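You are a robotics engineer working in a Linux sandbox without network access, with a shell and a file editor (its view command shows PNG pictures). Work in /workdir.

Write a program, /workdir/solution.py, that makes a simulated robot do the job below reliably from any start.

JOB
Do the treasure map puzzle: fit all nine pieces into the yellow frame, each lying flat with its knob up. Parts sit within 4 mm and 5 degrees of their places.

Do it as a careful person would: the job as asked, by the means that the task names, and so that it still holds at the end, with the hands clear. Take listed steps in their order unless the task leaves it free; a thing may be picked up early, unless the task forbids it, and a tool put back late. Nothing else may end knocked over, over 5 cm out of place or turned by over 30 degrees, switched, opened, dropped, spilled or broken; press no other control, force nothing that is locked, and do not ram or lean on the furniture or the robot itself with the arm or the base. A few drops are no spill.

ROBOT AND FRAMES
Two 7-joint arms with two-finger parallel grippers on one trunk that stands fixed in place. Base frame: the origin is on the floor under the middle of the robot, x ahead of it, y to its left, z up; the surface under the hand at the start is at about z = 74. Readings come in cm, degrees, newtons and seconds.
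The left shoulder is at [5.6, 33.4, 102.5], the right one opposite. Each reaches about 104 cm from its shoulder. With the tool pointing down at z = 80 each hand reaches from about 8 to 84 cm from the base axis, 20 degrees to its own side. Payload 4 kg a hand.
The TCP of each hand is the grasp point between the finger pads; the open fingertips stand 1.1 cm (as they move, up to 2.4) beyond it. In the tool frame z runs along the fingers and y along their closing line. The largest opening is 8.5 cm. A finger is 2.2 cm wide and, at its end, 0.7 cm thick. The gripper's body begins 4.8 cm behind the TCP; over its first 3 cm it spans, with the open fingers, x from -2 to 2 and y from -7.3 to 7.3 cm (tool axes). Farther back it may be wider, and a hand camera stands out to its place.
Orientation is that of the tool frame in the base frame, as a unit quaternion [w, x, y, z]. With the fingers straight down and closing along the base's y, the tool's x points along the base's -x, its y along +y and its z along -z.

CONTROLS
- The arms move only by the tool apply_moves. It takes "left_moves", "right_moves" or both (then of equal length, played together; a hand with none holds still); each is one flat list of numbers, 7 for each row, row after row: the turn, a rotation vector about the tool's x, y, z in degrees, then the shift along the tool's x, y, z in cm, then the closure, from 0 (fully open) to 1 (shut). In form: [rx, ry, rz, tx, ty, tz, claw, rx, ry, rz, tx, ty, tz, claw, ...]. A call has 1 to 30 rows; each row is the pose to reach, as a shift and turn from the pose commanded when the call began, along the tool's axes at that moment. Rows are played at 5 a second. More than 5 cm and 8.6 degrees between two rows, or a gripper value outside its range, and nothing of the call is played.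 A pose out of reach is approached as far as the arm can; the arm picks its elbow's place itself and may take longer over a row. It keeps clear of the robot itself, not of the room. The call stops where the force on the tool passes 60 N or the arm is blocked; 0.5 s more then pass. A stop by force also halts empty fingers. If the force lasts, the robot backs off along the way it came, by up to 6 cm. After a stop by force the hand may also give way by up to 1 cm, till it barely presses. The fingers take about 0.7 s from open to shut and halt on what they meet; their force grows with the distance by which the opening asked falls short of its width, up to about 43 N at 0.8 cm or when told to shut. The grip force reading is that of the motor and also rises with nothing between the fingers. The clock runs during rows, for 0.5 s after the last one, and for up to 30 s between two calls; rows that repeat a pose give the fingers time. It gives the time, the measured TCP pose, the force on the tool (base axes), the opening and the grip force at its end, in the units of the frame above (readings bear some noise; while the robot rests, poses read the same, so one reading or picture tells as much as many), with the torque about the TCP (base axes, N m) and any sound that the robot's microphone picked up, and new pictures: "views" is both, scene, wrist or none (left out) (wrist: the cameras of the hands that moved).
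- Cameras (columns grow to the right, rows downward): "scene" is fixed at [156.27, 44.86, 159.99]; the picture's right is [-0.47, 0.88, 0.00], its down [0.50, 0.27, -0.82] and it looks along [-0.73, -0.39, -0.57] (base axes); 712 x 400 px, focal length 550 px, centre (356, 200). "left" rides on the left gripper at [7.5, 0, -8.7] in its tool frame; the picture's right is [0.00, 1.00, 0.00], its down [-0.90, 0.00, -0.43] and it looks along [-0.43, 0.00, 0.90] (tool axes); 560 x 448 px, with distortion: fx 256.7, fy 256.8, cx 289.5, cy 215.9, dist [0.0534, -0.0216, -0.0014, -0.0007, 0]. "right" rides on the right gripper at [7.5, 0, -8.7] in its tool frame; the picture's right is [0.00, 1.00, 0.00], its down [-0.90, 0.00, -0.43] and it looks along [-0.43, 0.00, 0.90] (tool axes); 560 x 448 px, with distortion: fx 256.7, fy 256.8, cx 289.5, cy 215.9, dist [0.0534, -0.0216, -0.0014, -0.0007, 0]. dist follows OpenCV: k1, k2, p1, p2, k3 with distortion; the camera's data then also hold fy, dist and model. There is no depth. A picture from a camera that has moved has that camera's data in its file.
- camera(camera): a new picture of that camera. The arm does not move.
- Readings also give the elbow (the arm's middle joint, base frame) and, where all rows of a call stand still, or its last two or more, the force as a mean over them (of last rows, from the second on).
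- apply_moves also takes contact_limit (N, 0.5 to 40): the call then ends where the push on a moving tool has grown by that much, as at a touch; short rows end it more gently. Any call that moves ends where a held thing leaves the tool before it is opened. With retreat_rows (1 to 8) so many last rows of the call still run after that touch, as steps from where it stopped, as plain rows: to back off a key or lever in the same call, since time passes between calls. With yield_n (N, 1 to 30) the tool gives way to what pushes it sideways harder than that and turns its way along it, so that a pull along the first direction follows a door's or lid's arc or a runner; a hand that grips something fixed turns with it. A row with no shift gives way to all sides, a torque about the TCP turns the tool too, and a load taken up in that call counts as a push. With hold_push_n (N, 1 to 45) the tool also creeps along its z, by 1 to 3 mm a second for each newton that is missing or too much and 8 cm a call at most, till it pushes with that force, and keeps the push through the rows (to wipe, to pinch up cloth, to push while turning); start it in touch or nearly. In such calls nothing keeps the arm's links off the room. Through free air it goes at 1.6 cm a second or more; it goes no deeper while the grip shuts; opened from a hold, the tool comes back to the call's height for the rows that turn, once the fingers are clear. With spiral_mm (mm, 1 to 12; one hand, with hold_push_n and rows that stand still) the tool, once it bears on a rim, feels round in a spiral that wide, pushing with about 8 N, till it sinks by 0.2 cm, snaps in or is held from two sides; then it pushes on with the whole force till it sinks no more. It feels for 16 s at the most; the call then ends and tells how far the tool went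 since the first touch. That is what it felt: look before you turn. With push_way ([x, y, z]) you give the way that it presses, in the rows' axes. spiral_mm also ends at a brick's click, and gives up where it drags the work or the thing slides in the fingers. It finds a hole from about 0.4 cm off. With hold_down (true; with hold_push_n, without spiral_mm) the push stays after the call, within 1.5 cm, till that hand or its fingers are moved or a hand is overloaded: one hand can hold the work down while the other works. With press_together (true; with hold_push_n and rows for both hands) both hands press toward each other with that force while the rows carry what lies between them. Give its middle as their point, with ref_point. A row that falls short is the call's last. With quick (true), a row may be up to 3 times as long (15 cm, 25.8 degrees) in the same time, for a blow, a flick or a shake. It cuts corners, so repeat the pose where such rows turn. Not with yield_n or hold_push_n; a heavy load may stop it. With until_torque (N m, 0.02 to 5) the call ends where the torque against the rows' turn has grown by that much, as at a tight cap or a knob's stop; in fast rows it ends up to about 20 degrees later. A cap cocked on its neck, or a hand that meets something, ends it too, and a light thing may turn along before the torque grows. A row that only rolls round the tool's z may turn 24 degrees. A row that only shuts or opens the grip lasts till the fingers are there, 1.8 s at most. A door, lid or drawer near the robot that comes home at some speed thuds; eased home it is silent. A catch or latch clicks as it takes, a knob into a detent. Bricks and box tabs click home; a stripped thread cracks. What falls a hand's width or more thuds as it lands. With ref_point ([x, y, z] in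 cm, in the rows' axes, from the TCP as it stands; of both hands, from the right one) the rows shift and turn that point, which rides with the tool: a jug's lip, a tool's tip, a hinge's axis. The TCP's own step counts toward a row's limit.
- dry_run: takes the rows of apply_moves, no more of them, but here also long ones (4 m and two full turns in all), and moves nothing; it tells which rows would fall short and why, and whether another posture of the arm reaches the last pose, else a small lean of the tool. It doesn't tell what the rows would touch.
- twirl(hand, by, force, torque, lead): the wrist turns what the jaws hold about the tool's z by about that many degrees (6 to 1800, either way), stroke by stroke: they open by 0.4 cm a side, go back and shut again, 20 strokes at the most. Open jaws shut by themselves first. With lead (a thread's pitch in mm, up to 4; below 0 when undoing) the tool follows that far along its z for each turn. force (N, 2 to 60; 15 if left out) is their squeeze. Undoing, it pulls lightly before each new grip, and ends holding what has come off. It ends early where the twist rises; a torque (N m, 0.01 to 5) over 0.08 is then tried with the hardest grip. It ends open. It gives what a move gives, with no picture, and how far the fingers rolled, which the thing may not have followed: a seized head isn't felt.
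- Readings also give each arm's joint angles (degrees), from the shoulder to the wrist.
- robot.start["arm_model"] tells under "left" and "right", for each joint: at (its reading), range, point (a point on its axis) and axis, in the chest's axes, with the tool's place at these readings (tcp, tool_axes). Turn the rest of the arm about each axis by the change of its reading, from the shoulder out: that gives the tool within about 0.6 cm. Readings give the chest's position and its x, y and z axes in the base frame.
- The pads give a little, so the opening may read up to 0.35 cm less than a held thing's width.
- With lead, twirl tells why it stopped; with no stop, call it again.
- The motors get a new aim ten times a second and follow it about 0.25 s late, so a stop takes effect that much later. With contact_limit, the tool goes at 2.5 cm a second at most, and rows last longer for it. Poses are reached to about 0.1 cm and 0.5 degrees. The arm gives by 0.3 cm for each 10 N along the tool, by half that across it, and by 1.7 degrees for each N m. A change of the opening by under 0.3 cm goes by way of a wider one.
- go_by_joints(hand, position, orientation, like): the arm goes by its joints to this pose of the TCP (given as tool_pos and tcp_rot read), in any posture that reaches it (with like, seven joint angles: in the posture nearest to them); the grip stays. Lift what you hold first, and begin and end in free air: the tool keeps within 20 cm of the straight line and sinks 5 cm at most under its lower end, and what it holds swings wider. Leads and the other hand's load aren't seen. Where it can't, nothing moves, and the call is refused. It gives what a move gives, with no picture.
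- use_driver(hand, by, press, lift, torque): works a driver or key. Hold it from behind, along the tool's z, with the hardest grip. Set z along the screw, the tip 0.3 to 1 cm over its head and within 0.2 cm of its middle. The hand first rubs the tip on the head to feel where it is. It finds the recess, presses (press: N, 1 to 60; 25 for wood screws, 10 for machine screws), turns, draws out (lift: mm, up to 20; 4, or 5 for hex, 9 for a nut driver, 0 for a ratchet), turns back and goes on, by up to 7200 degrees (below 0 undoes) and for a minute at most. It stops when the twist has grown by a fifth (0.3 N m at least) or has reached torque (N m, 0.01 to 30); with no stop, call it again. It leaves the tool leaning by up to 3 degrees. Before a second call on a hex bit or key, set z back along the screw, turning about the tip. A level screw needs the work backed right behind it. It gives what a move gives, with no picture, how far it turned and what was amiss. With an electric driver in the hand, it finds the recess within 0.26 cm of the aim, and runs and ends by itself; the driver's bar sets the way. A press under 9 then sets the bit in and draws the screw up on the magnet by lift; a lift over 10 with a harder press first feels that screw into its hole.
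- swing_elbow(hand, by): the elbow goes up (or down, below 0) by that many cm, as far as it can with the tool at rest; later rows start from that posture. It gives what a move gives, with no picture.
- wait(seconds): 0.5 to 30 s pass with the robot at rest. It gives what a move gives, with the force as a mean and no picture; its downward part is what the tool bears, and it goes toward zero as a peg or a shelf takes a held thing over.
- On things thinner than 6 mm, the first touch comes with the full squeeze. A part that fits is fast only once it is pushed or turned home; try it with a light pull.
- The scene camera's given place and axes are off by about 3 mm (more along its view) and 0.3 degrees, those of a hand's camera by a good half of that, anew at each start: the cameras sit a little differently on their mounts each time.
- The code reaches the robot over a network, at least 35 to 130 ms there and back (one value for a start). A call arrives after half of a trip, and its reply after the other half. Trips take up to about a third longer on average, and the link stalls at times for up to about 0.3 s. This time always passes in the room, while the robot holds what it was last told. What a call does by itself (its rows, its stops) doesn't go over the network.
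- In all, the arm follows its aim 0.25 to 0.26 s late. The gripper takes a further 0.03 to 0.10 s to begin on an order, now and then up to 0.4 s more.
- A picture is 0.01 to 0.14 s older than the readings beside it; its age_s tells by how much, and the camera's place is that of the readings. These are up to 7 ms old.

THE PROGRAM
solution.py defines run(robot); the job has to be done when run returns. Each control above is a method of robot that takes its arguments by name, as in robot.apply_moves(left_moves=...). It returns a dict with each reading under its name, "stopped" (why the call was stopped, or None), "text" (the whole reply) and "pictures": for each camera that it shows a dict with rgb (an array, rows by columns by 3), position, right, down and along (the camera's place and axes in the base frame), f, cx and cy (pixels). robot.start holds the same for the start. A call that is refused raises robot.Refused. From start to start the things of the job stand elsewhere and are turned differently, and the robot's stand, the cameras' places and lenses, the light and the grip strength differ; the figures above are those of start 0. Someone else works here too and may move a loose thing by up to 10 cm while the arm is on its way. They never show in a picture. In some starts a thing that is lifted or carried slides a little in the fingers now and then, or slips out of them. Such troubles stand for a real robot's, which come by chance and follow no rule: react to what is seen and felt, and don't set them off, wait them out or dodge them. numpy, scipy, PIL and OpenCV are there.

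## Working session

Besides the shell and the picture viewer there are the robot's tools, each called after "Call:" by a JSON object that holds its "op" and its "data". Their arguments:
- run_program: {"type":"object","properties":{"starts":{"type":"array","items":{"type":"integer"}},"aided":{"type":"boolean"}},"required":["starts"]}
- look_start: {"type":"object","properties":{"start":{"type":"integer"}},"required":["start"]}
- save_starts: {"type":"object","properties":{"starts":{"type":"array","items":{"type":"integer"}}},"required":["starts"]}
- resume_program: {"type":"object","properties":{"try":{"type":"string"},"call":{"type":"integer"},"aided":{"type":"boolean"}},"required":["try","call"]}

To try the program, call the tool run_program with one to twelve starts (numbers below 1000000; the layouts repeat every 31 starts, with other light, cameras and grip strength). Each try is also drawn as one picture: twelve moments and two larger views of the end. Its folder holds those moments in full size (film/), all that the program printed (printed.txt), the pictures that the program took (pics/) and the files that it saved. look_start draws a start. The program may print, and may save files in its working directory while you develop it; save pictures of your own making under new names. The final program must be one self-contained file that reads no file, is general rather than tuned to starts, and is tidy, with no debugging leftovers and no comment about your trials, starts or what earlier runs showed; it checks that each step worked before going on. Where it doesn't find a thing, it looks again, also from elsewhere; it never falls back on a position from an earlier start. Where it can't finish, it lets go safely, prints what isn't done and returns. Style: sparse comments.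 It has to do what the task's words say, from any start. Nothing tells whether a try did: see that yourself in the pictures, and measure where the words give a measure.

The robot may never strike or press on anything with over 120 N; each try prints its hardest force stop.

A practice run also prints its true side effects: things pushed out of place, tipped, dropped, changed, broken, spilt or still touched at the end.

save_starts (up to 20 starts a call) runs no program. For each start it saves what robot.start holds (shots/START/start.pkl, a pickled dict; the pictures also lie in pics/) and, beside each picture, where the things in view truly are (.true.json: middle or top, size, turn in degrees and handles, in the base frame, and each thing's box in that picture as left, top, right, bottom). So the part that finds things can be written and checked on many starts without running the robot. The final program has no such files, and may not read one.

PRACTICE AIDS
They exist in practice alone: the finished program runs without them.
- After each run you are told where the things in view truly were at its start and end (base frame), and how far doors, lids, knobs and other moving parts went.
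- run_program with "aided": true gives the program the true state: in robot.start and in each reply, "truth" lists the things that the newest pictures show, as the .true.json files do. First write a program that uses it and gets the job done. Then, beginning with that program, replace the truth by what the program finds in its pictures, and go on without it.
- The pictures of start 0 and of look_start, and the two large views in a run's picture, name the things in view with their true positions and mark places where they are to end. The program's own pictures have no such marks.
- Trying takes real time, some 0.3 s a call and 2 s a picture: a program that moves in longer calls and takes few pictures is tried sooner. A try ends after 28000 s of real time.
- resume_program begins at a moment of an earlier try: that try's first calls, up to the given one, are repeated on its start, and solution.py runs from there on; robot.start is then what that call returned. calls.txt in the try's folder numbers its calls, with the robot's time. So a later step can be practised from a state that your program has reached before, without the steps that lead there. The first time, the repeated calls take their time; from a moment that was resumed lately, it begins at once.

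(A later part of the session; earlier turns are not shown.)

```bash
cd /workdir && sed -n 331,800p src/d_job.py; cat src/z_dev.py src/z_drop.py; cat tmp/show.sh
```

```text
        """Looks the whole puzzle over; a piece that no view shows in its slot no longer counts as seated."""
        doubtful, shown = set(self.seated), False
        self.use(self.nearest(self.frame[:2, 3]))
        for twist in (0, 50, -50):
            if doubtful:
                view = self.arm.survey(self.frame[:2, 3], 23, twist)
                if self.track_frame(view):
                    doubtful, shown = {piece for piece in doubtful if not self.sits(view, piece)}, True
        if doubtful and not shown:
            raise Setback('the frame does not lie as it did')
        if doubtful:
            self.seated -= doubtful
            self.lead = self.frame[:2, 3]
            raise Setback('; '.join(map(name, doubtful)) + ': not in place')

    def put_back(self):
        if self.arm.holding():
            self.lay_down(self.arm.held.origin)

    def empty_hand(self):
        """Leaves the working hand empty, open and above the pieces."""
        arm = self.arm
        self.attempt(self.put_back)
        if arm.holding():
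            arm.lower(raised(arm.aim, ON_TABLE - 1 - self.carried()[2, 3]), step=0.4)
            self.release()
        elif arm.held:
            # A piece that slipped lies some way back along the path.
            back = (arm.held.origin - arm.tool)[:2, 3]
            self.release()
            self.lead = self.lead + back * 7 / max(7, np.linalg.norm(back))
        elif arm.claw == SHUT:
            self.release()
        if arm.aim[2, 3] < CARRY_HEIGHT + 3:
            arm.move(raised(arm.aim, PEEK))

    def work(self):
        """Goes on from wherever the job stands, for as long as there is something to do."""
        self.empty_hand()
        self.find_frame()
        self.search()
        while self.due():
            for piece in self.due():
                if self.tries[piece]:
                    self.examine(piece)
            while self.due():
                self.transfer(self.next_plan())
            self.search()
        self.inspect()

    def attempt(self, action):
        try:
            action()
        except (Setback, self.robot.Refused) as setback:
            print('Setback:', setback)
            return False
        return True


def run(robot):
    job = Job(robot)
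    checked = any(job.attempt(job.work) for _ in range(MOST_SETBACKS))
    for action in [job.empty_hand] + [arm.park for arm in job.arms]:
        job.attempt(action)
    undone = [name(piece) for piece in PIECES if piece not in job.seated]
    if undone:
        print('Not fitted:', '; '.join(undone))
    else:
        print('All nine pieces are fitted.' if checked else 'All nine pieces were put in, but the last check failed.')


# ---- development logging (not part of the final program) ----
import pickle as _pk, time as _time, traceback as _tb
np.set_printoptions(precision=2, suppress=True, linewidth=200)
_SIZES=[(7.1,4.8),(6.4,5.6),(7.4,4.5),(6.3,6.6),(7.9,4.7),(6.5,6.7),(7.3,4.9),(5.9,6.0),(7.5,5.0)]
_S={'n':0,'truth':{},'t':0,'rec':[],'frame':None,'log':[],'wig':[]}
def _k(p): return PIECES.index(p) if p in PIECES else 'F'
def _p(T): return '(%.2f %.2f %.2f y%.1f s%.1f)'%(*T[:3,3],heading(T),slant(T))
def _log(*a): _S['log'].append(' '.join(map(str,('[%d %.0fs]'%(_S['n'],_S['t']),)+a)))
_print=print
def print(*a): _log('PRINT',*a); _print('[%d]'%_S['n'],*a)
def _tr(piece):
    t=_S['truth'].get(_k(piece)); return 'TRUE'+_p(t[0])+' tilt %s'%t[1] if t else ''
class _Robot:
    def __init__(s,r): s._r=r; s.start=r.start; s.Refused=r.Refused
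    def __getattr__(s,m):
        def call(**kw):
            rep=getattr(s._r,m)(**kw); _S['n']+=1; _S['t']=rep.get('time',_S['t'])
            for t in rep.get('truth') or []:
                if t['name']=='puzzle piece' and tuple(t['size'][:2]) in _SIZES:
                    k=_SIZES.index(tuple(t['size'][:2])); o=PIECES[k].outline; R=turn(t['yaw']*UP)
                    _S['truth'][k]=(pose(np.array(t['centre'])-R@np.r_[(o.max(0)+o.min(0))/2,0]-[0,0,.63],R),t['tilt'])
                if t['name']=='puzzle frame': _S['truth']['F']=(pose([*t['centre'][:2],75.4],turn(t['yaw']*UP)),t['tilt'])
            st=rep.get('stopped')
            if st and 'as much as was asked' not in st: _log('STOP',st)
            extra=[l for l in rep.get('text','').split('\n') if 'sound' in l or 'hear' in l or 'thud' in l]
            if extra: _log('SOUND',extra)
            return rep
        return call
def _wrap(cls,m,before=None,after=None):
    f=getattr(cls,m)
    def g(self,*a,**k):
        if before: before(self,*a,**k)
        r=f(self,*a,**k)
        if after: after(self,r,*a,**k)
        return r
    setattr(cls,m,g)
_FITS=[]
_fit=fit
def fit(views,*a,**k):
    r=_fit(views,*a,**k); _FITS.append(r); _note(views[-1],r); return r
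def _clear(*a,**k): _FITS.clear()
def _view(arm,v):
    _S['view']=v; j=_S['job']
    _S['rec'].append(dict(n=_S['n'],side=arm.side,mount=arm.mount,opening=arm.opening,tool=arm.tool,truth=dict(_S['truth']),
        held=arm.held and (_k(arm.held.piece),arm.held.pose),frame=j.frame,seated=[_k(p) for p in j.seated],loose={_k(p):T for p,T in j.loose.items()},
        pic={**arm.reply['pictures'][arm.side],'rgb':cv2.imencode('.png',arm.reply['pictures'][arm.side]['rgb'])[1]},by=[f.name for f in _tb.extract_stack() if f.name not in('g','_view','survey')][-1],fits=[]))
_wrap(Arm,'view',after=_view)
def _note(v,r,*a,**k):
    if v is _S.get('view') and r.quality>.4: _S['rec'][-1]['fits'].append((_k(r.shape),r.pose,r.quality))
_wrap(Job,'examine',_clear,lambda j,r,p:_log('EXAMINE',_k(p),' '.join('%.2f'%m.quality for m in ranked(_FITS)[:40:4]),_p(j.loose[p]),_tr(p)))
_wrap(Job,'note_frame',after=lambda j,r,ms:_log('   frame',r,'q',' '.join('%.2f'%m.quality for m in ms),_p(best_of(ms).pose),_tr(None)))
_wrap(Job,'calibrate',after=lambda j,r:_log('mount',j.arm.side,difference(j.arm.mount,np.eye(4)),'q',' '.join('%.2f'%m.quality for m in _FITS[-3:])))
def _rec0(j,*a,**k): _clear(); _S['loose']=dict(j.loose)
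def _rec1(j,r,view,plane,radius,*a):
    top=sorted(map(best_of,zip(_FITS[::2],_FITS[1::2])),key=lambda m:-m.quality)[:7 if radius>15 else 2]
    _log('recognise r',radius,len(plane),plane[0][:3,3],' '.join('%s:%.2f'%(_k(m.shape),m.quality) for m in top))
    for p,T in j.loose.items():
        if _S['loose'].get(p) is not T: _log('     ',_k(p),_p(T),_tr(p))
_wrap(Job,'recognise',_rec0,_rec1)
_wrap(Job,'transfer',lambda j,plan:_log('== PIECE',_k(plan.piece),plan.arm.side,'cost %.1f'%plan.cost,'tilt %.0f'%slant(plan.grip),'twist %.0f %.0f'%(plan.arm.twist(j.loose[plan.piece]@plan.grip),plan.arm.twist(plan.goal@plan.grip)),'stretch %.0f %.0f'%(plan.arm.stretch(j.loose[plan.piece]@plan.grip),plan.arm.stretch(plan.goal@plan.grip)),'goal',_p(plan.goal)))
def _low(a,r,*x,**k):
    j=_S['job']; s='   lower touched %s tips %.2f F %s'%(r,a.tips_over(np.eye(4)),a.reply[a.side+'_contact_force'])
    if a.held and j.frame is not None: s+=' err %s'%difference(a.tool@a.held.pose,j.slot(a.held.piece))
    _log(s)
_wrap(Arm,'lower',after=_low)
_wrap(Job,'wiggle',after=lambda j,r,p,rad:(_S['wig'].append(rad),_log('   WIGGLE',rad,difference(j.carried(),j.slot(p)))))
_wrap(Job,'pick',after=lambda j,r,p,g:_log('   picked w %.2f'%j.arm.opening,_p(j.arm.held.origin),'grip err',difference(j.arm.tool,j.arm.held.origin@g),'j',j.arm.reply[j.arm.side+'_joint angles']))
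def _s0(j): _clear(); _S['h']=j.arm.held.pose
def _s1(j,r):
    a=j.arm; d=difference(j.carried(),a.tool@_S['h'])
    _log('   sight' if within(d,.25,2) else '   sight SLID','q firm %.2f level %.2f tilt %.2f'%(_FITS[0].quality,best_of(_FITS[1:82:3]).quality,best_of(_FITS[2:82:3]+_FITS[3:82:3]).quality),'moved',d,'to slot',difference(j.carried(),j.slot(a.held.piece)),_p(j.carried()),_tr(a.held.piece))
_wrap(Job,'sight',_s0,_s1)
_wrap(Job,'sits',after=lambda j,r,v,p:_log('   sits',_k(p),r,'q %.2f'%_FITS[-1].quality,difference(_FITS[-1].pose,j.slot(p))[[0,1,2,5]],_p(_FITS[-1].pose),_tr(p)))
_wrap(Job,'work',lambda j:_S.update(job=j))
def _mv(a,r,*g,**k):
    if not r and 'contact_limit' not in k: _log('   move fell short',difference(a.tool,g[-1]),'stretch %.1f twist %.0f'%(a.stretch(g[-1]),a.twist(g[-1])),a.reply[a.side+'_joint angles'])
_wrap(Arm,'move',after=_mv)
_run=run
def run(robot):
    t0=_time.time()
    try: _run(_Robot(robot))
    except Exception: print(_tb.format_exc())
    T=_S['truth']
    if 'F' in T:
        E=np.array([np.r_[difference(T[k][0],T['F'][0]@PIECES[k].home),T[k][1]] for k in range(9) if k in T])
        print('worst of',len(E),'xy %.2f z %.2f yaw %.1f tilt %.0f'%(np.hypot(E[:,0],E[:,1]).max(),abs(E[:,2]).max(),abs(E[:,5]).max(),E[:,6].max()))
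    print('sim %.0f real %.0f cpu %.0f'%(_S['t'],_time.time()-t0,_time.process_time()),'wiggles',dict(Counter(_S['wig'])),'slid',sum('SLID' in l for l in _S['log']))
    _pk.dump(_S['rec'],open('rec.pkl','wb')); open('log.txt','w').write('\n'.join(_S['log'])+'\n')


# ---- development test: lets go of pieces on the way, to exercise the recovery ----
_rng=np.random.default_rng(); _DROPPED=Counter()
_carry=Job.carry
def _dropping(j,goal,look=False):
    a=j.arm; p=a.held.piece
    if look and not _DROPPED[p] and _rng.random()<.75:
        _DROPPED[p]+=1
        start=j.carried(); u=_rng.uniform(.35,1) 
        xy=start[:2,3]+(goal[:2,3]-start[:2,3])*u+_rng.normal(0,1,2)
        _carry(j,level(xy,heading(goal) if u>.6 else heading(start),ON_TRAY))
        a.claw=AJAR; h=a.held; a.held=None; a.play(4*[a.aim]); a.claw=SHUT; a.held=h._replace(origin=j.arm.tool@h.pose); a.opening=0
        print('DROP',_k(p),'at',xy,'in frame',transform(np.linalg.inv(j.frame),np.r_[xy,75.4])[:2]); _S['drop']=p
        raise Setback('test drop')
    return _carry(j,goal,look)
Job.carry=_dropping
def _after(j,r):
    p=_S.pop('drop',None)
    if p is not None: print('  found',_p(j.loose[p]) if p in j.loose else None,_tr(p))
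_wrap(Job,'search',after=_after)
_wrap(Job,'examine',after=lambda j,r,p:print('  examined',_p(j.loose[p])))
awk -v a=$2 -v b=$3 '{n=substr($1,2)+0; if(n>=a&&n<=b)print}' /workdir/runs/$1/log.txt | cut -c1-250
```

Call:
{"op": "run_program", "data": {"starts": [6,5,15,16], "aided": true}}

```text
start 6: the program ran to its end; ended at 958 s after 319 calls; force stops 0; side effects: none; picture: runs/012_start6/film.png
truly, at the start (base frame, cm): puzzle frame middle [61.4, -10.2, 74.7], turned -84.0 degrees; puzzle piece middle [68.7, -45.6, 76.0], turned 114.0 degrees; puzzle piece middle [68.4, 10.2, 76.0], turned -123.0 degrees; puzzle piece middle [58.2, 9.7, 76.0], turned 92.0 degrees; puzzle piece middle [57.6, -32.2, 76.0], turned -30.0 degrees; puzzle piece middle [58.4, -52.5, 76.0], turned 10.0 degrees; puzzle piece middle [67.7, 20.1, 76.0], turned 52.0 degrees; puzzle piece middle [67.3, -32.5, 76.0], turned -65.0 degrees; puzzle piece middle [55.9, 30.4, 76.0], turned -166.0 degrees; puzzle piece middle [58.3, 20.1, 76.0], turned -148.0 degrees; puzzle tray middle [62.8, 20.0, 74.7], turned -88.0 degrees; sponge middle [82.0, 25.0, 75.6]
truly, at the end (base frame, cm): puzzle frame middle [61.5, -10.1, 74.7], turned -84.0 degrees; puzzle piece middle [56.4, -5.0, 75.9], turned -84.0 degrees; puzzle piece middle [65.0, -7.6, 76.4], turned -118.0 degrees; puzzle piece middle [57.3, -16.1, 75.9], turned -85.0 degrees; puzzle piece middle [61.1, -4.1, 75.9], turned -85.0 degrees; puzzle piece middle [61.3, -10.1, 75.9], turned -85.0 degrees; puzzle piece middle [61.9, -16.2, 75.9], turned -85.0 degrees; puzzle piece middle [67.3, -32.5, 76.0], turned -65.0 degrees; puzzle piece middle [61.3, -40.7, 76.0], turned 0.0 degrees; puzzle piece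 middle [66.6, -15.1, 75.9], turned -84.0 degrees; spare puzzle tray middle [62.4, -41.6, 74.7], turned -90.0 degrees
truly, parts that move: game box lid turns from 0 (shut) to 150 (open) degrees: -0 at the start, -0 to -0 on the way, -0 at the end
-14.79 75.94 y-86.5 s8.6)
[59] DROP 1 at [60.81 -3.56] in frame [-6.65  0.03]
[59] Setback: test drop
[86]   found (60.81 -2.07 77.06 y-84.5 s27.6) TRUE(60.74 -2.02 77.17 y-83.0 s0.0) tilt 28
[89]   examined (60.80 -2.27 77.44 y-84.5 s28.3)
[90] Setback: the piece of row 3, column 2 does not lie as it did
[95]   examined (60.79 -2.28 77.44 y-84.8 s28.2)
[96] Setback: the piece of row 3, column 2 does not lie as it did
[101]   examined (60.80 -2.27 77.41 y-84.6 s28.1)
[102] Setback: the piece of row 3, column 2 does not lie as it did
[107]   examined (60.80 -2.28 77.42 y-84.9 s28.1)
[108] Setback: the piece of row 3, column 2 does not lie as it did
[113]   examined (60.82 -2.29 77.41 y-84.9 s28.0)
[114] Setback: the piece of row 3, column 2 does not lie as it did
[119]   examined (60.81 -2.27 77.44 y-84.7 s28.2)
[120] Setback: the piece of row 3, column 2 does not lie as it did
[125]   examined (60.80 -2.28 77.43 y-84.5 s28.0)
[126] Setback: the piece of row 3, column 2 does not lie as it did
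[135] DROP 5 at [65.76  4.13] in frame [-13.75   5.77]
[135] Setback: test drop
[140]   found (65.96 4.33 75.64 y46.2 s0.0) TRUE(65.98 4.29 75.97 y46.0 s0.0) tilt 0
[143]   examined (65.90 4.36 76.22 y46.0 s3.7)
[164] DROP 7 at [ 65.46 -10.16] in frame [0.5  4.18]
[164] Setback: test drop
[170]   found (66.17 -10.67 75.35 y94.6 s0.0) TRUE(65.96 -10.87 76.17 y-84.0 s0.0) tilt 14
[173]   examined (65.86 -10.87 76.35 y-82.9 s14.3)
[222] DROP 0 at [56.96 -9.62] in frame [-0.92 -4.24]
[222] Setback: test drop
[226]   found (57.27 -9.58 75.47 y-78.5 s0.0) TRUE(57.09 -9.58 75.77 y-79.0 s0.0) tilt 9
[229]   examined (57.18 -9.65 75.87 y-78.4 s11.4)
[260] DROP 2 at [58.73 -3.3 ] in frame [-7.12 -2.05]
[260] Setback: test drop
[264]   found (58.71 -2.61 76.55 y91.0 s22.0) TRUE(58.50 -2.39 77.47 y91.0 s0.0) tilt 24
[267]   examined (58.63 -2.69 77.43 y90.2 s25.1)
[285] Setback: the piece of row 1, column 1 does not lie as it did
[290]   examined (65.65 -3.54 75.93 y-84.1 s7.2)
[293] Setback: the piece of row 1, column 1 does not lie as it did
[300]   examined (65.67 -3.55 75.94 y-83.9 s7.2)
[303] Setback: the piece of row 1, column 1 does not lie as it did
[310]   examined (65.68 -3.54 75.93 y-84.1 s7.6)
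[313] Setback: the piece of row 1, column 1 does not lie as it did
[319] Not fitted: the piece of row 3, column 2; the piece of row 1, column 1; the piece of row 1, column 2
[319] worst of 9 xy 31.05 z 0.45 yaw 84.0 tilt 11
[319] sim 958 real 920 cpu 139 wiggles {0.12: 4} slid 1

start 5: the program ran to its end; ended at 757 s after 295 calls; force stops 0; side effects: none; picture: runs/012_start5/film.png
truly, at the start (base frame, cm): puzzle frame middle [66.0, -3.9, 74.7], turned 173.0 degrees; puzzle piece middle [60.4, -47.0, 76.0], turned 115.0 degrees; puzzle piece middle [72.4, 15.1, 76.0], turned -125.0 degrees; puzzle piece middle [71.5, 36.5, 76.0], turned -68.0 degrees; puzzle piece middle [62.3, -34.4, 76.0], turned 176.0 degrees; puzzle piece middle [73.6, -34.2, 76.0], turned -66.0 degrees; puzzle piece middle [72.0, 25.0, 76.0], turned 50.0 degrees; puzzle piece middle [69.1, -49.6, 76.0], turned 86.0 degrees; puzzle piece middle [62.4, 34.5, 76.0], turned 79.0 degrees; puzzle piece middle [62.6, 25.4, 76.0], turned -150.0 degrees; puzzle tray middle [67.2, 25.1, 74.7], turned -90.0 degrees; spare puzzle tray middle [67.3, -39.6, 74.7], turned -92.0 degrees
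truly, at the end (base frame, cm): puzzle frame middle [66.0, -3.9, 74.7], turned 173.0 degrees; puzzle piece middle [72.2, -0.1, 75.9], turned 172.0 degrees; puzzle piece middle [66.7, 0.3, 75.9], turned 172.0 degrees; puzzle piece middle [72.2, 34.5, 76.0], turned -89.0 degrees; puzzle piece middle [72.0, -4.7, 75.9], turned 172.0 degrees; puzzle piece middle [66.1, -3.5, 75.9], turned 172.0 degrees; puzzle piece middle [60.0, -2.9, 75.9], turned 174.0 degrees; puzzle piece middle [71.0, -9.1, 75.9], turned 172.0 degrees; puzzle piece middle [65.6, -7.7, 75.9], turned 172.0 degrees; puzzle piece middle [62.2, -2.1, 77.8], turned 170.0 degrees; spare puzzle tray middle [67.3, -39.6, 74.7], turned -92.0 degrees
truly, parts that move: game box lid turns from 0 (shut) to 150 (open) degrees: -0 at the start, -0 to -0 on the way, -0 at the end
-15.70 74.84 y-177.2 s0.0)
[46] DROP 3 at [ 67.69 -21.22] in frame [-3.85 16.98]
[46] Setback: test drop
[50]   found (68.02 -20.43 74.51 y171.6 s6.1) TRUE(67.88 -20.44 74.67 y172.0 s0.0) tilt 0
[53]   examined (67.90 -20.40 74.73 y171.4 s0.0)
[71] DROP 1 at [69.44  7.25] in frame [ -2.11 -11.53]
[71] Setback: test drop
[76]   found (69.44 7.24 75.39 y-119.8 s0.0) TRUE(69.32 7.37 75.97 y-121.0 s0.0) tilt 0
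[79]   examined (69.34 7.27 76.15 y-120.7 s3.9)
[98] DROP 7 at [63.13 13.67] in frame [  4.94 -17.2 ]
[98] Setback: test drop
[102]   found (63.00 13.62 75.51 y78.8 s0.0) TRUE(63.05 13.71 75.37 y79.0 s0.0) tilt 0
[105]   examined (62.95 13.63 75.63 y78.7 s0.0)
[124] DROP 5 at [63.11  5.02] in frame [ 3.91 -8.63]
[124] Setback: test drop
[128]   found (63.01 5.46 75.87 y176.7 s23.5) TRUE(63.08 5.80 75.77 y177.0 s0.0) tilt 23
[131]   examined (62.99 5.48 75.97 y177.1 s23.3)
[150] DROP 8 at [60.88 -2.37] in frame [ 5.22 -1.04]
[150] Setback: test drop
[156]   found (61.58 -2.15 77.03 y173.7 s22.8) TRUE(61.65 -2.11 77.17 y170.0 s0.0) tilt 22
[159]   examined (61.54 -2.19 77.54 y173.9 s24.3)
[160] Setback: the piece of row 1, column 3 does not lie as it did
[165]   examined (61.52 -2.19 77.53 y173.6 s23.7)
[166] Setback: the piece of row 1, column 3 does not lie as it did
[171]   examined (61.53 -2.19 77.55 y174.0 s24.7)
[172] Setback: the piece of row 1, column 3 does not lie as it did
[177]   examined (61.53 -2.19 77.56 y173.7 s24.1)
[178] Setback: the piece of row 1, column 3 does not lie as it did
[183]   examined (61.53 -2.18 77.54 y173.8 s24.1)
[184] Setback: the piece of row 1, column 3 does not lie as it did
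[189]   examined (61.55 -2.19 77.54 y173.8 s23.9)
[190] Setback: the piece of row 1, column 3 does not lie as it did
[195]   examined (61.54 -2.18 77.54 y174.1 s24.6)
[196] Setback: the piece of row 1, column 3 does not lie as it did
[205] DROP 6 at [ 70.31 -18.02] in frame [-6.01 13.51]
[205] Setback: test drop
[209]   found (70.28 -18.67 74.63 y171.6 s5.5) TRUE(70.22 -18.67 74.67 y172.0 s0.0) tilt 0
[212]   examined (70.27 -18.64 74.69 y172.3 s0.0)
[231] DROP 0 at [ 66.34 -31.29] in frame [-3.8  27.16]
[231] Setback: test drop
[235]   found (66.42 -31.27 75.39 y119.5 s0.0) TRUE(66.34 -31.27 75.37 y119.0 s0.0) tilt 0
[238]   examined (66.36 -31.26 75.61 y119.3 s0.0)
[295] Not fitted: the piece of row 3, column 3; the piece of row 1, column 3
[295] worst of 9 xy 34.39 z 1.85 yaw 98.0 tilt 22
[295] sim 757 real 717 cpu 101 wiggles {0.12: 4} slid 1

start 15: the program ran to its end; ended at 532 s after 210 calls; force stops 0; side effects: none; picture: runs/012_start15/film.png
truly, at the start (base frame, cm): puzzle frame middle [61.8, -15.5, 74.7], turned -85.0 degrees; puzzle piece middle [56.2, -59.2, 76.0], turned -16.0 degrees; puzzle piece middle [68.5, 3.9, 76.0], turned -128.0 degrees; puzzle piece middle [58.3, 4.4, 76.0], turned 87.0 degrees; puzzle piece middle [55.9, -48.4, 76.0], turned -85.0 degrees; puzzle piece middle [57.4, -38.8, 76.0], turned -86.0 degrees; puzzle piece middle [68.7, 13.9, 76.0], turned 47.0 degrees; puzzle piece middle [65.5, -37.6, 76.0], turned -62.0 degrees; puzzle piece middle [64.7, 24.3, 76.0], turned 147.0 degrees; puzzle piece middle [59.3, 14.8, 76.0], turned -153.0 degrees; spare puzzle tray middle [61.1, -47.0, 74.7], turned -87.0 degrees; puzzle tray middle [63.8, 14.2, 74.7], turned -93.0 degrees; sponge middle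 [82.0, 20.0, 75.6]; clear game tray middle [89.0, -28.5, 75.3], turned -85.0 degrees
truly, at the end (base frame, cm): puzzle frame middle [61.8, -15.5, 74.7], turned -85.0 degrees; puzzle piece middle [56.8, -10.2, 75.9], turned -85.0 degrees; puzzle piece middle [57.6, -15.7, 75.9], turned -84.0 degrees; puzzle piece middle [57.6, -21.5, 75.9], turned -85.0 degrees; puzzle piece middle [61.3, -9.4, 75.9], turned -84.0 degrees; puzzle piece middle [61.6, -15.4, 75.9], turned -85.0 degrees; puzzle piece middle [62.2, -21.5, 75.9], turned -85.0 degrees; puzzle piece middle [65.9, -9.5, 75.9], turned -84.0 degrees; puzzle piece middle [65.8, -15.0, 75.9], turned -85.0 degrees; puzzle piece middle [66.8, -20.5, 75.9], turned -85.0 degrees; spare puzzle tray middle [61.1, -47.0, 74.7], turned -87.0 degrees
truly, parts that move: game box lid turns from 0 (shut) to 150 (open) degrees: -0 at the start, -0 to -0 on the way, -0 at the end
[33] DROP 1 at [ 58.24 -14.67] in frame [-1.16 -3.47]
[33] Setback: test drop
[37]   found (58.13 -14.34 75.51 y-81.4 s0.0) TRUE(57.84 -14.43 75.87 y-82.0 s0.0) tilt 10
[40]   examined (58.00 -14.39 75.92 y-81.2 s13.0)
[58] DROP 3 at [ 58.59 -30.65] in frame [14.77 -4.64]
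[58] Setback: test drop
[62]   found (58.82 -29.83 75.15 y-90.3 s10.1) TRUE(58.71 -29.62 75.47 y-91.0 s0.0) tilt 18
[65]   examined (58.75 -29.78 75.75 y-90.2 s18.2)
[96] DROP 7 at [ 65.42 -14.29] in frame [-0.82  3.72]
[96] Setback: test drop
[101]   found (65.29 -14.24 75.54 y-94.6 s0.0) TRUE(65.36 -14.25 75.87 y-94.0 s0.0) tilt 9
[104]   examined (65.31 -14.25 76.02 y-94.4 s9.7)
[122] DROP 6 at [ 65.38 -23.37] in frame [8.18 2.81]
[122] Setback: test drop
[125]   found (65.67 -23.37 75.42 y-64.8 s0.0) TRUE(65.57 -23.63 76.77 y-65.0 s0.0) tilt 18
[128]   examined (65.52 -23.46 77.10 y-63.7 s19.0)
[147] DROP 0 at [ 56.6  -32.56] in frame [16.42 -6.78]
[147] Setback: test drop
[151]   found (57.28 -33.45 75.43 y-10.6 s0.0) TRUE(57.17 -33.56 75.77 y-10.0 s0.0) tilt 9
[154]   examined (57.16 -33.45 76.01 y-10.5 s8.5)
[173] DROP 8 at [62.77  1.67] in frame [-17.02   2.59]
[173] Setback: test drop
[177]   found (62.68 1.65 75.76 y-159.2 s5.1) TRUE(62.81 1.66 75.87 y-159.0 s0.0) tilt 7
[180]   examined (62.64 1.66 76.09 y-159.0 s8.0)
[210] All nine pieces are fitted.
[210] worst of 9 xy 0.13 z 0.05 yaw 1.0 tilt 0
[210] sim 532 real 493 cpu 49 wiggles {0.12: 3} slid 0

start 16: the program ran to its end; ended at 549 s after 218 calls; force stops 0; side effects: none; picture: runs/012_start16/film.png
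truly, at the start (base frame, cm): puzzle frame middle [60.0, -16.9, 74.7], turned -95.0 degrees; puzzle piece middle [58.1, -44.9, 76.0], turned -97.0 degrees; puzzle piece middle [66.8, 1.8, 76.0], turned -10.0 degrees; puzzle piece middle [59.5, 2.5, 76.0], turned 92.0 degrees; puzzle piece middle [66.9, -36.0, 76.0], turned -93.0 degrees; puzzle piece middle [68.2, -55.5, 76.0], turned -98.0 degrees; puzzle piece middle [69.1, 12.8, 76.0], turned 52.0 degrees; puzzle piece middle [57.4, -58.5, 76.0], turned -163.0 degrees; puzzle piece middle [62.9, 23.5, 76.0], turned -49.0 degrees; puzzle piece middle [59.6, 12.9, 76.0], turned -148.0 degrees; puzzle tray middle [64.2, 12.7, 74.7], turned -88.0 degrees; sponge middle [82.0, 20.0, 75.6]
truly, at the end (base frame, cm): puzzle frame middle [60.0, -16.9, 74.7], turned -95.0 degrees; puzzle piece middle [56.0, -10.8, 75.9], turned -95.0 degrees; puzzle piece middle [55.9, -16.4, 75.9], turned -95.0 degrees; puzzle piece middle [54.9, -22.0, 75.9], turned -95.0 degrees; puzzle piece middle [60.6, -10.8, 75.9], turned -95.0 degrees; puzzle piece middle [59.8, -16.8, 75.9], turned -95.0 degrees; puzzle piece middle [59.3, -22.9, 75.9], turned -95.0 degrees; puzzle piece middle [65.1, -11.7, 75.9], turned -95.0 degrees; puzzle piece middle [64.0, -17.1, 75.9], turned -95.0 degrees; puzzle piece middle [64.1, -22.7, 75.9], turned -95.0 degrees; spare puzzle tray middle [61.6, -47.9, 74.7], turned -85.0 degrees
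truly, parts that move: game box lid turns from 0 (shut) to 150 (open) degrees: -0 at the start, -0 to -0 on the way, -0 at the end
[22] DROP 4 at [ 66.12 -35.03] in frame [17.71  7.52]
[22] Setback: test drop
[25]   found (64.64 -34.99 76.15 y-106.8 s22.0) TRUE(64.27 -34.94 76.57 y-105.0 s0.0) tilt 27
[28]   examined (64.56 -34.96 76.84 y-106.9 s27.4)
[46] DROP 3 at [ 64.09 -28.17] in frame [10.85  4.9 ]
[46] Setback: test drop
[50]   found (64.22 -28.68 75.37 y-89.2 s0.0) TRUE(64.10 -28.82 75.77 y-88.0 s0.0) tilt 23
[53]   examined (64.13 -28.61 76.00 y-89.1 s24.2)
[80] Setback: the piece slipped out of the fingers
[88]   examined (63.25 23.90 75.66 y-54.5 s0.0)
[107] DROP 5 at [ 60.81 -18.89] in frame [2.03 0.97]
[107] Setback: test drop
[113]   found (61.24 -19.22 76.54 y-96.9 s25.2) TRUE(61.18 -19.42 76.87 y-102.0 s0.0) tilt 25
[116]   examined (61.16 -19.29 77.01 y-96.5 s26.6)
[135] DROP 6 at [ 64.82 -29.06] in frame [11.72  5.61]
[135] Setback: test drop
[139]   found (65.00 -29.09 75.70 y-99.9 s0.0) TRUE(64.88 -29.08 75.97 y-100.0 s0.0) tilt 0
[142]   examined (64.93 -29.06 76.19 y-100.0 s0.0)
[171] DROP 0 at [ 57.21 -21.14] in frame [ 4.43 -2.55]
[171] Setback: test drop
[175]   found (56.76 -21.08 75.56 y-106.8 s0.0) TRUE(56.70 -21.07 75.97 y-107.0 s0.0) tilt 0
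[178]   examined (56.74 -21.08 76.16 y-106.6 s0.0)
[197] DROP 2 at [58.45 -5.09] in frame [-11.71  -2.65]
[197] Setback: test drop
[200]   found (58.62 -4.94 75.53 y92.0 s0.0) TRUE(58.49 -4.98 75.97 y92.0 s0.0) tilt 0
[203]   examined (58.54 -4.96 76.12 y92.1 s4.9)
[218] All nine pieces are fitted.
[218] worst of 9 xy 0.13 z 0.05 yaw 0.0 tilt 0
[218] sim 549 real 518 cpu 61 wiggles {0.12: 3} slid 1
```

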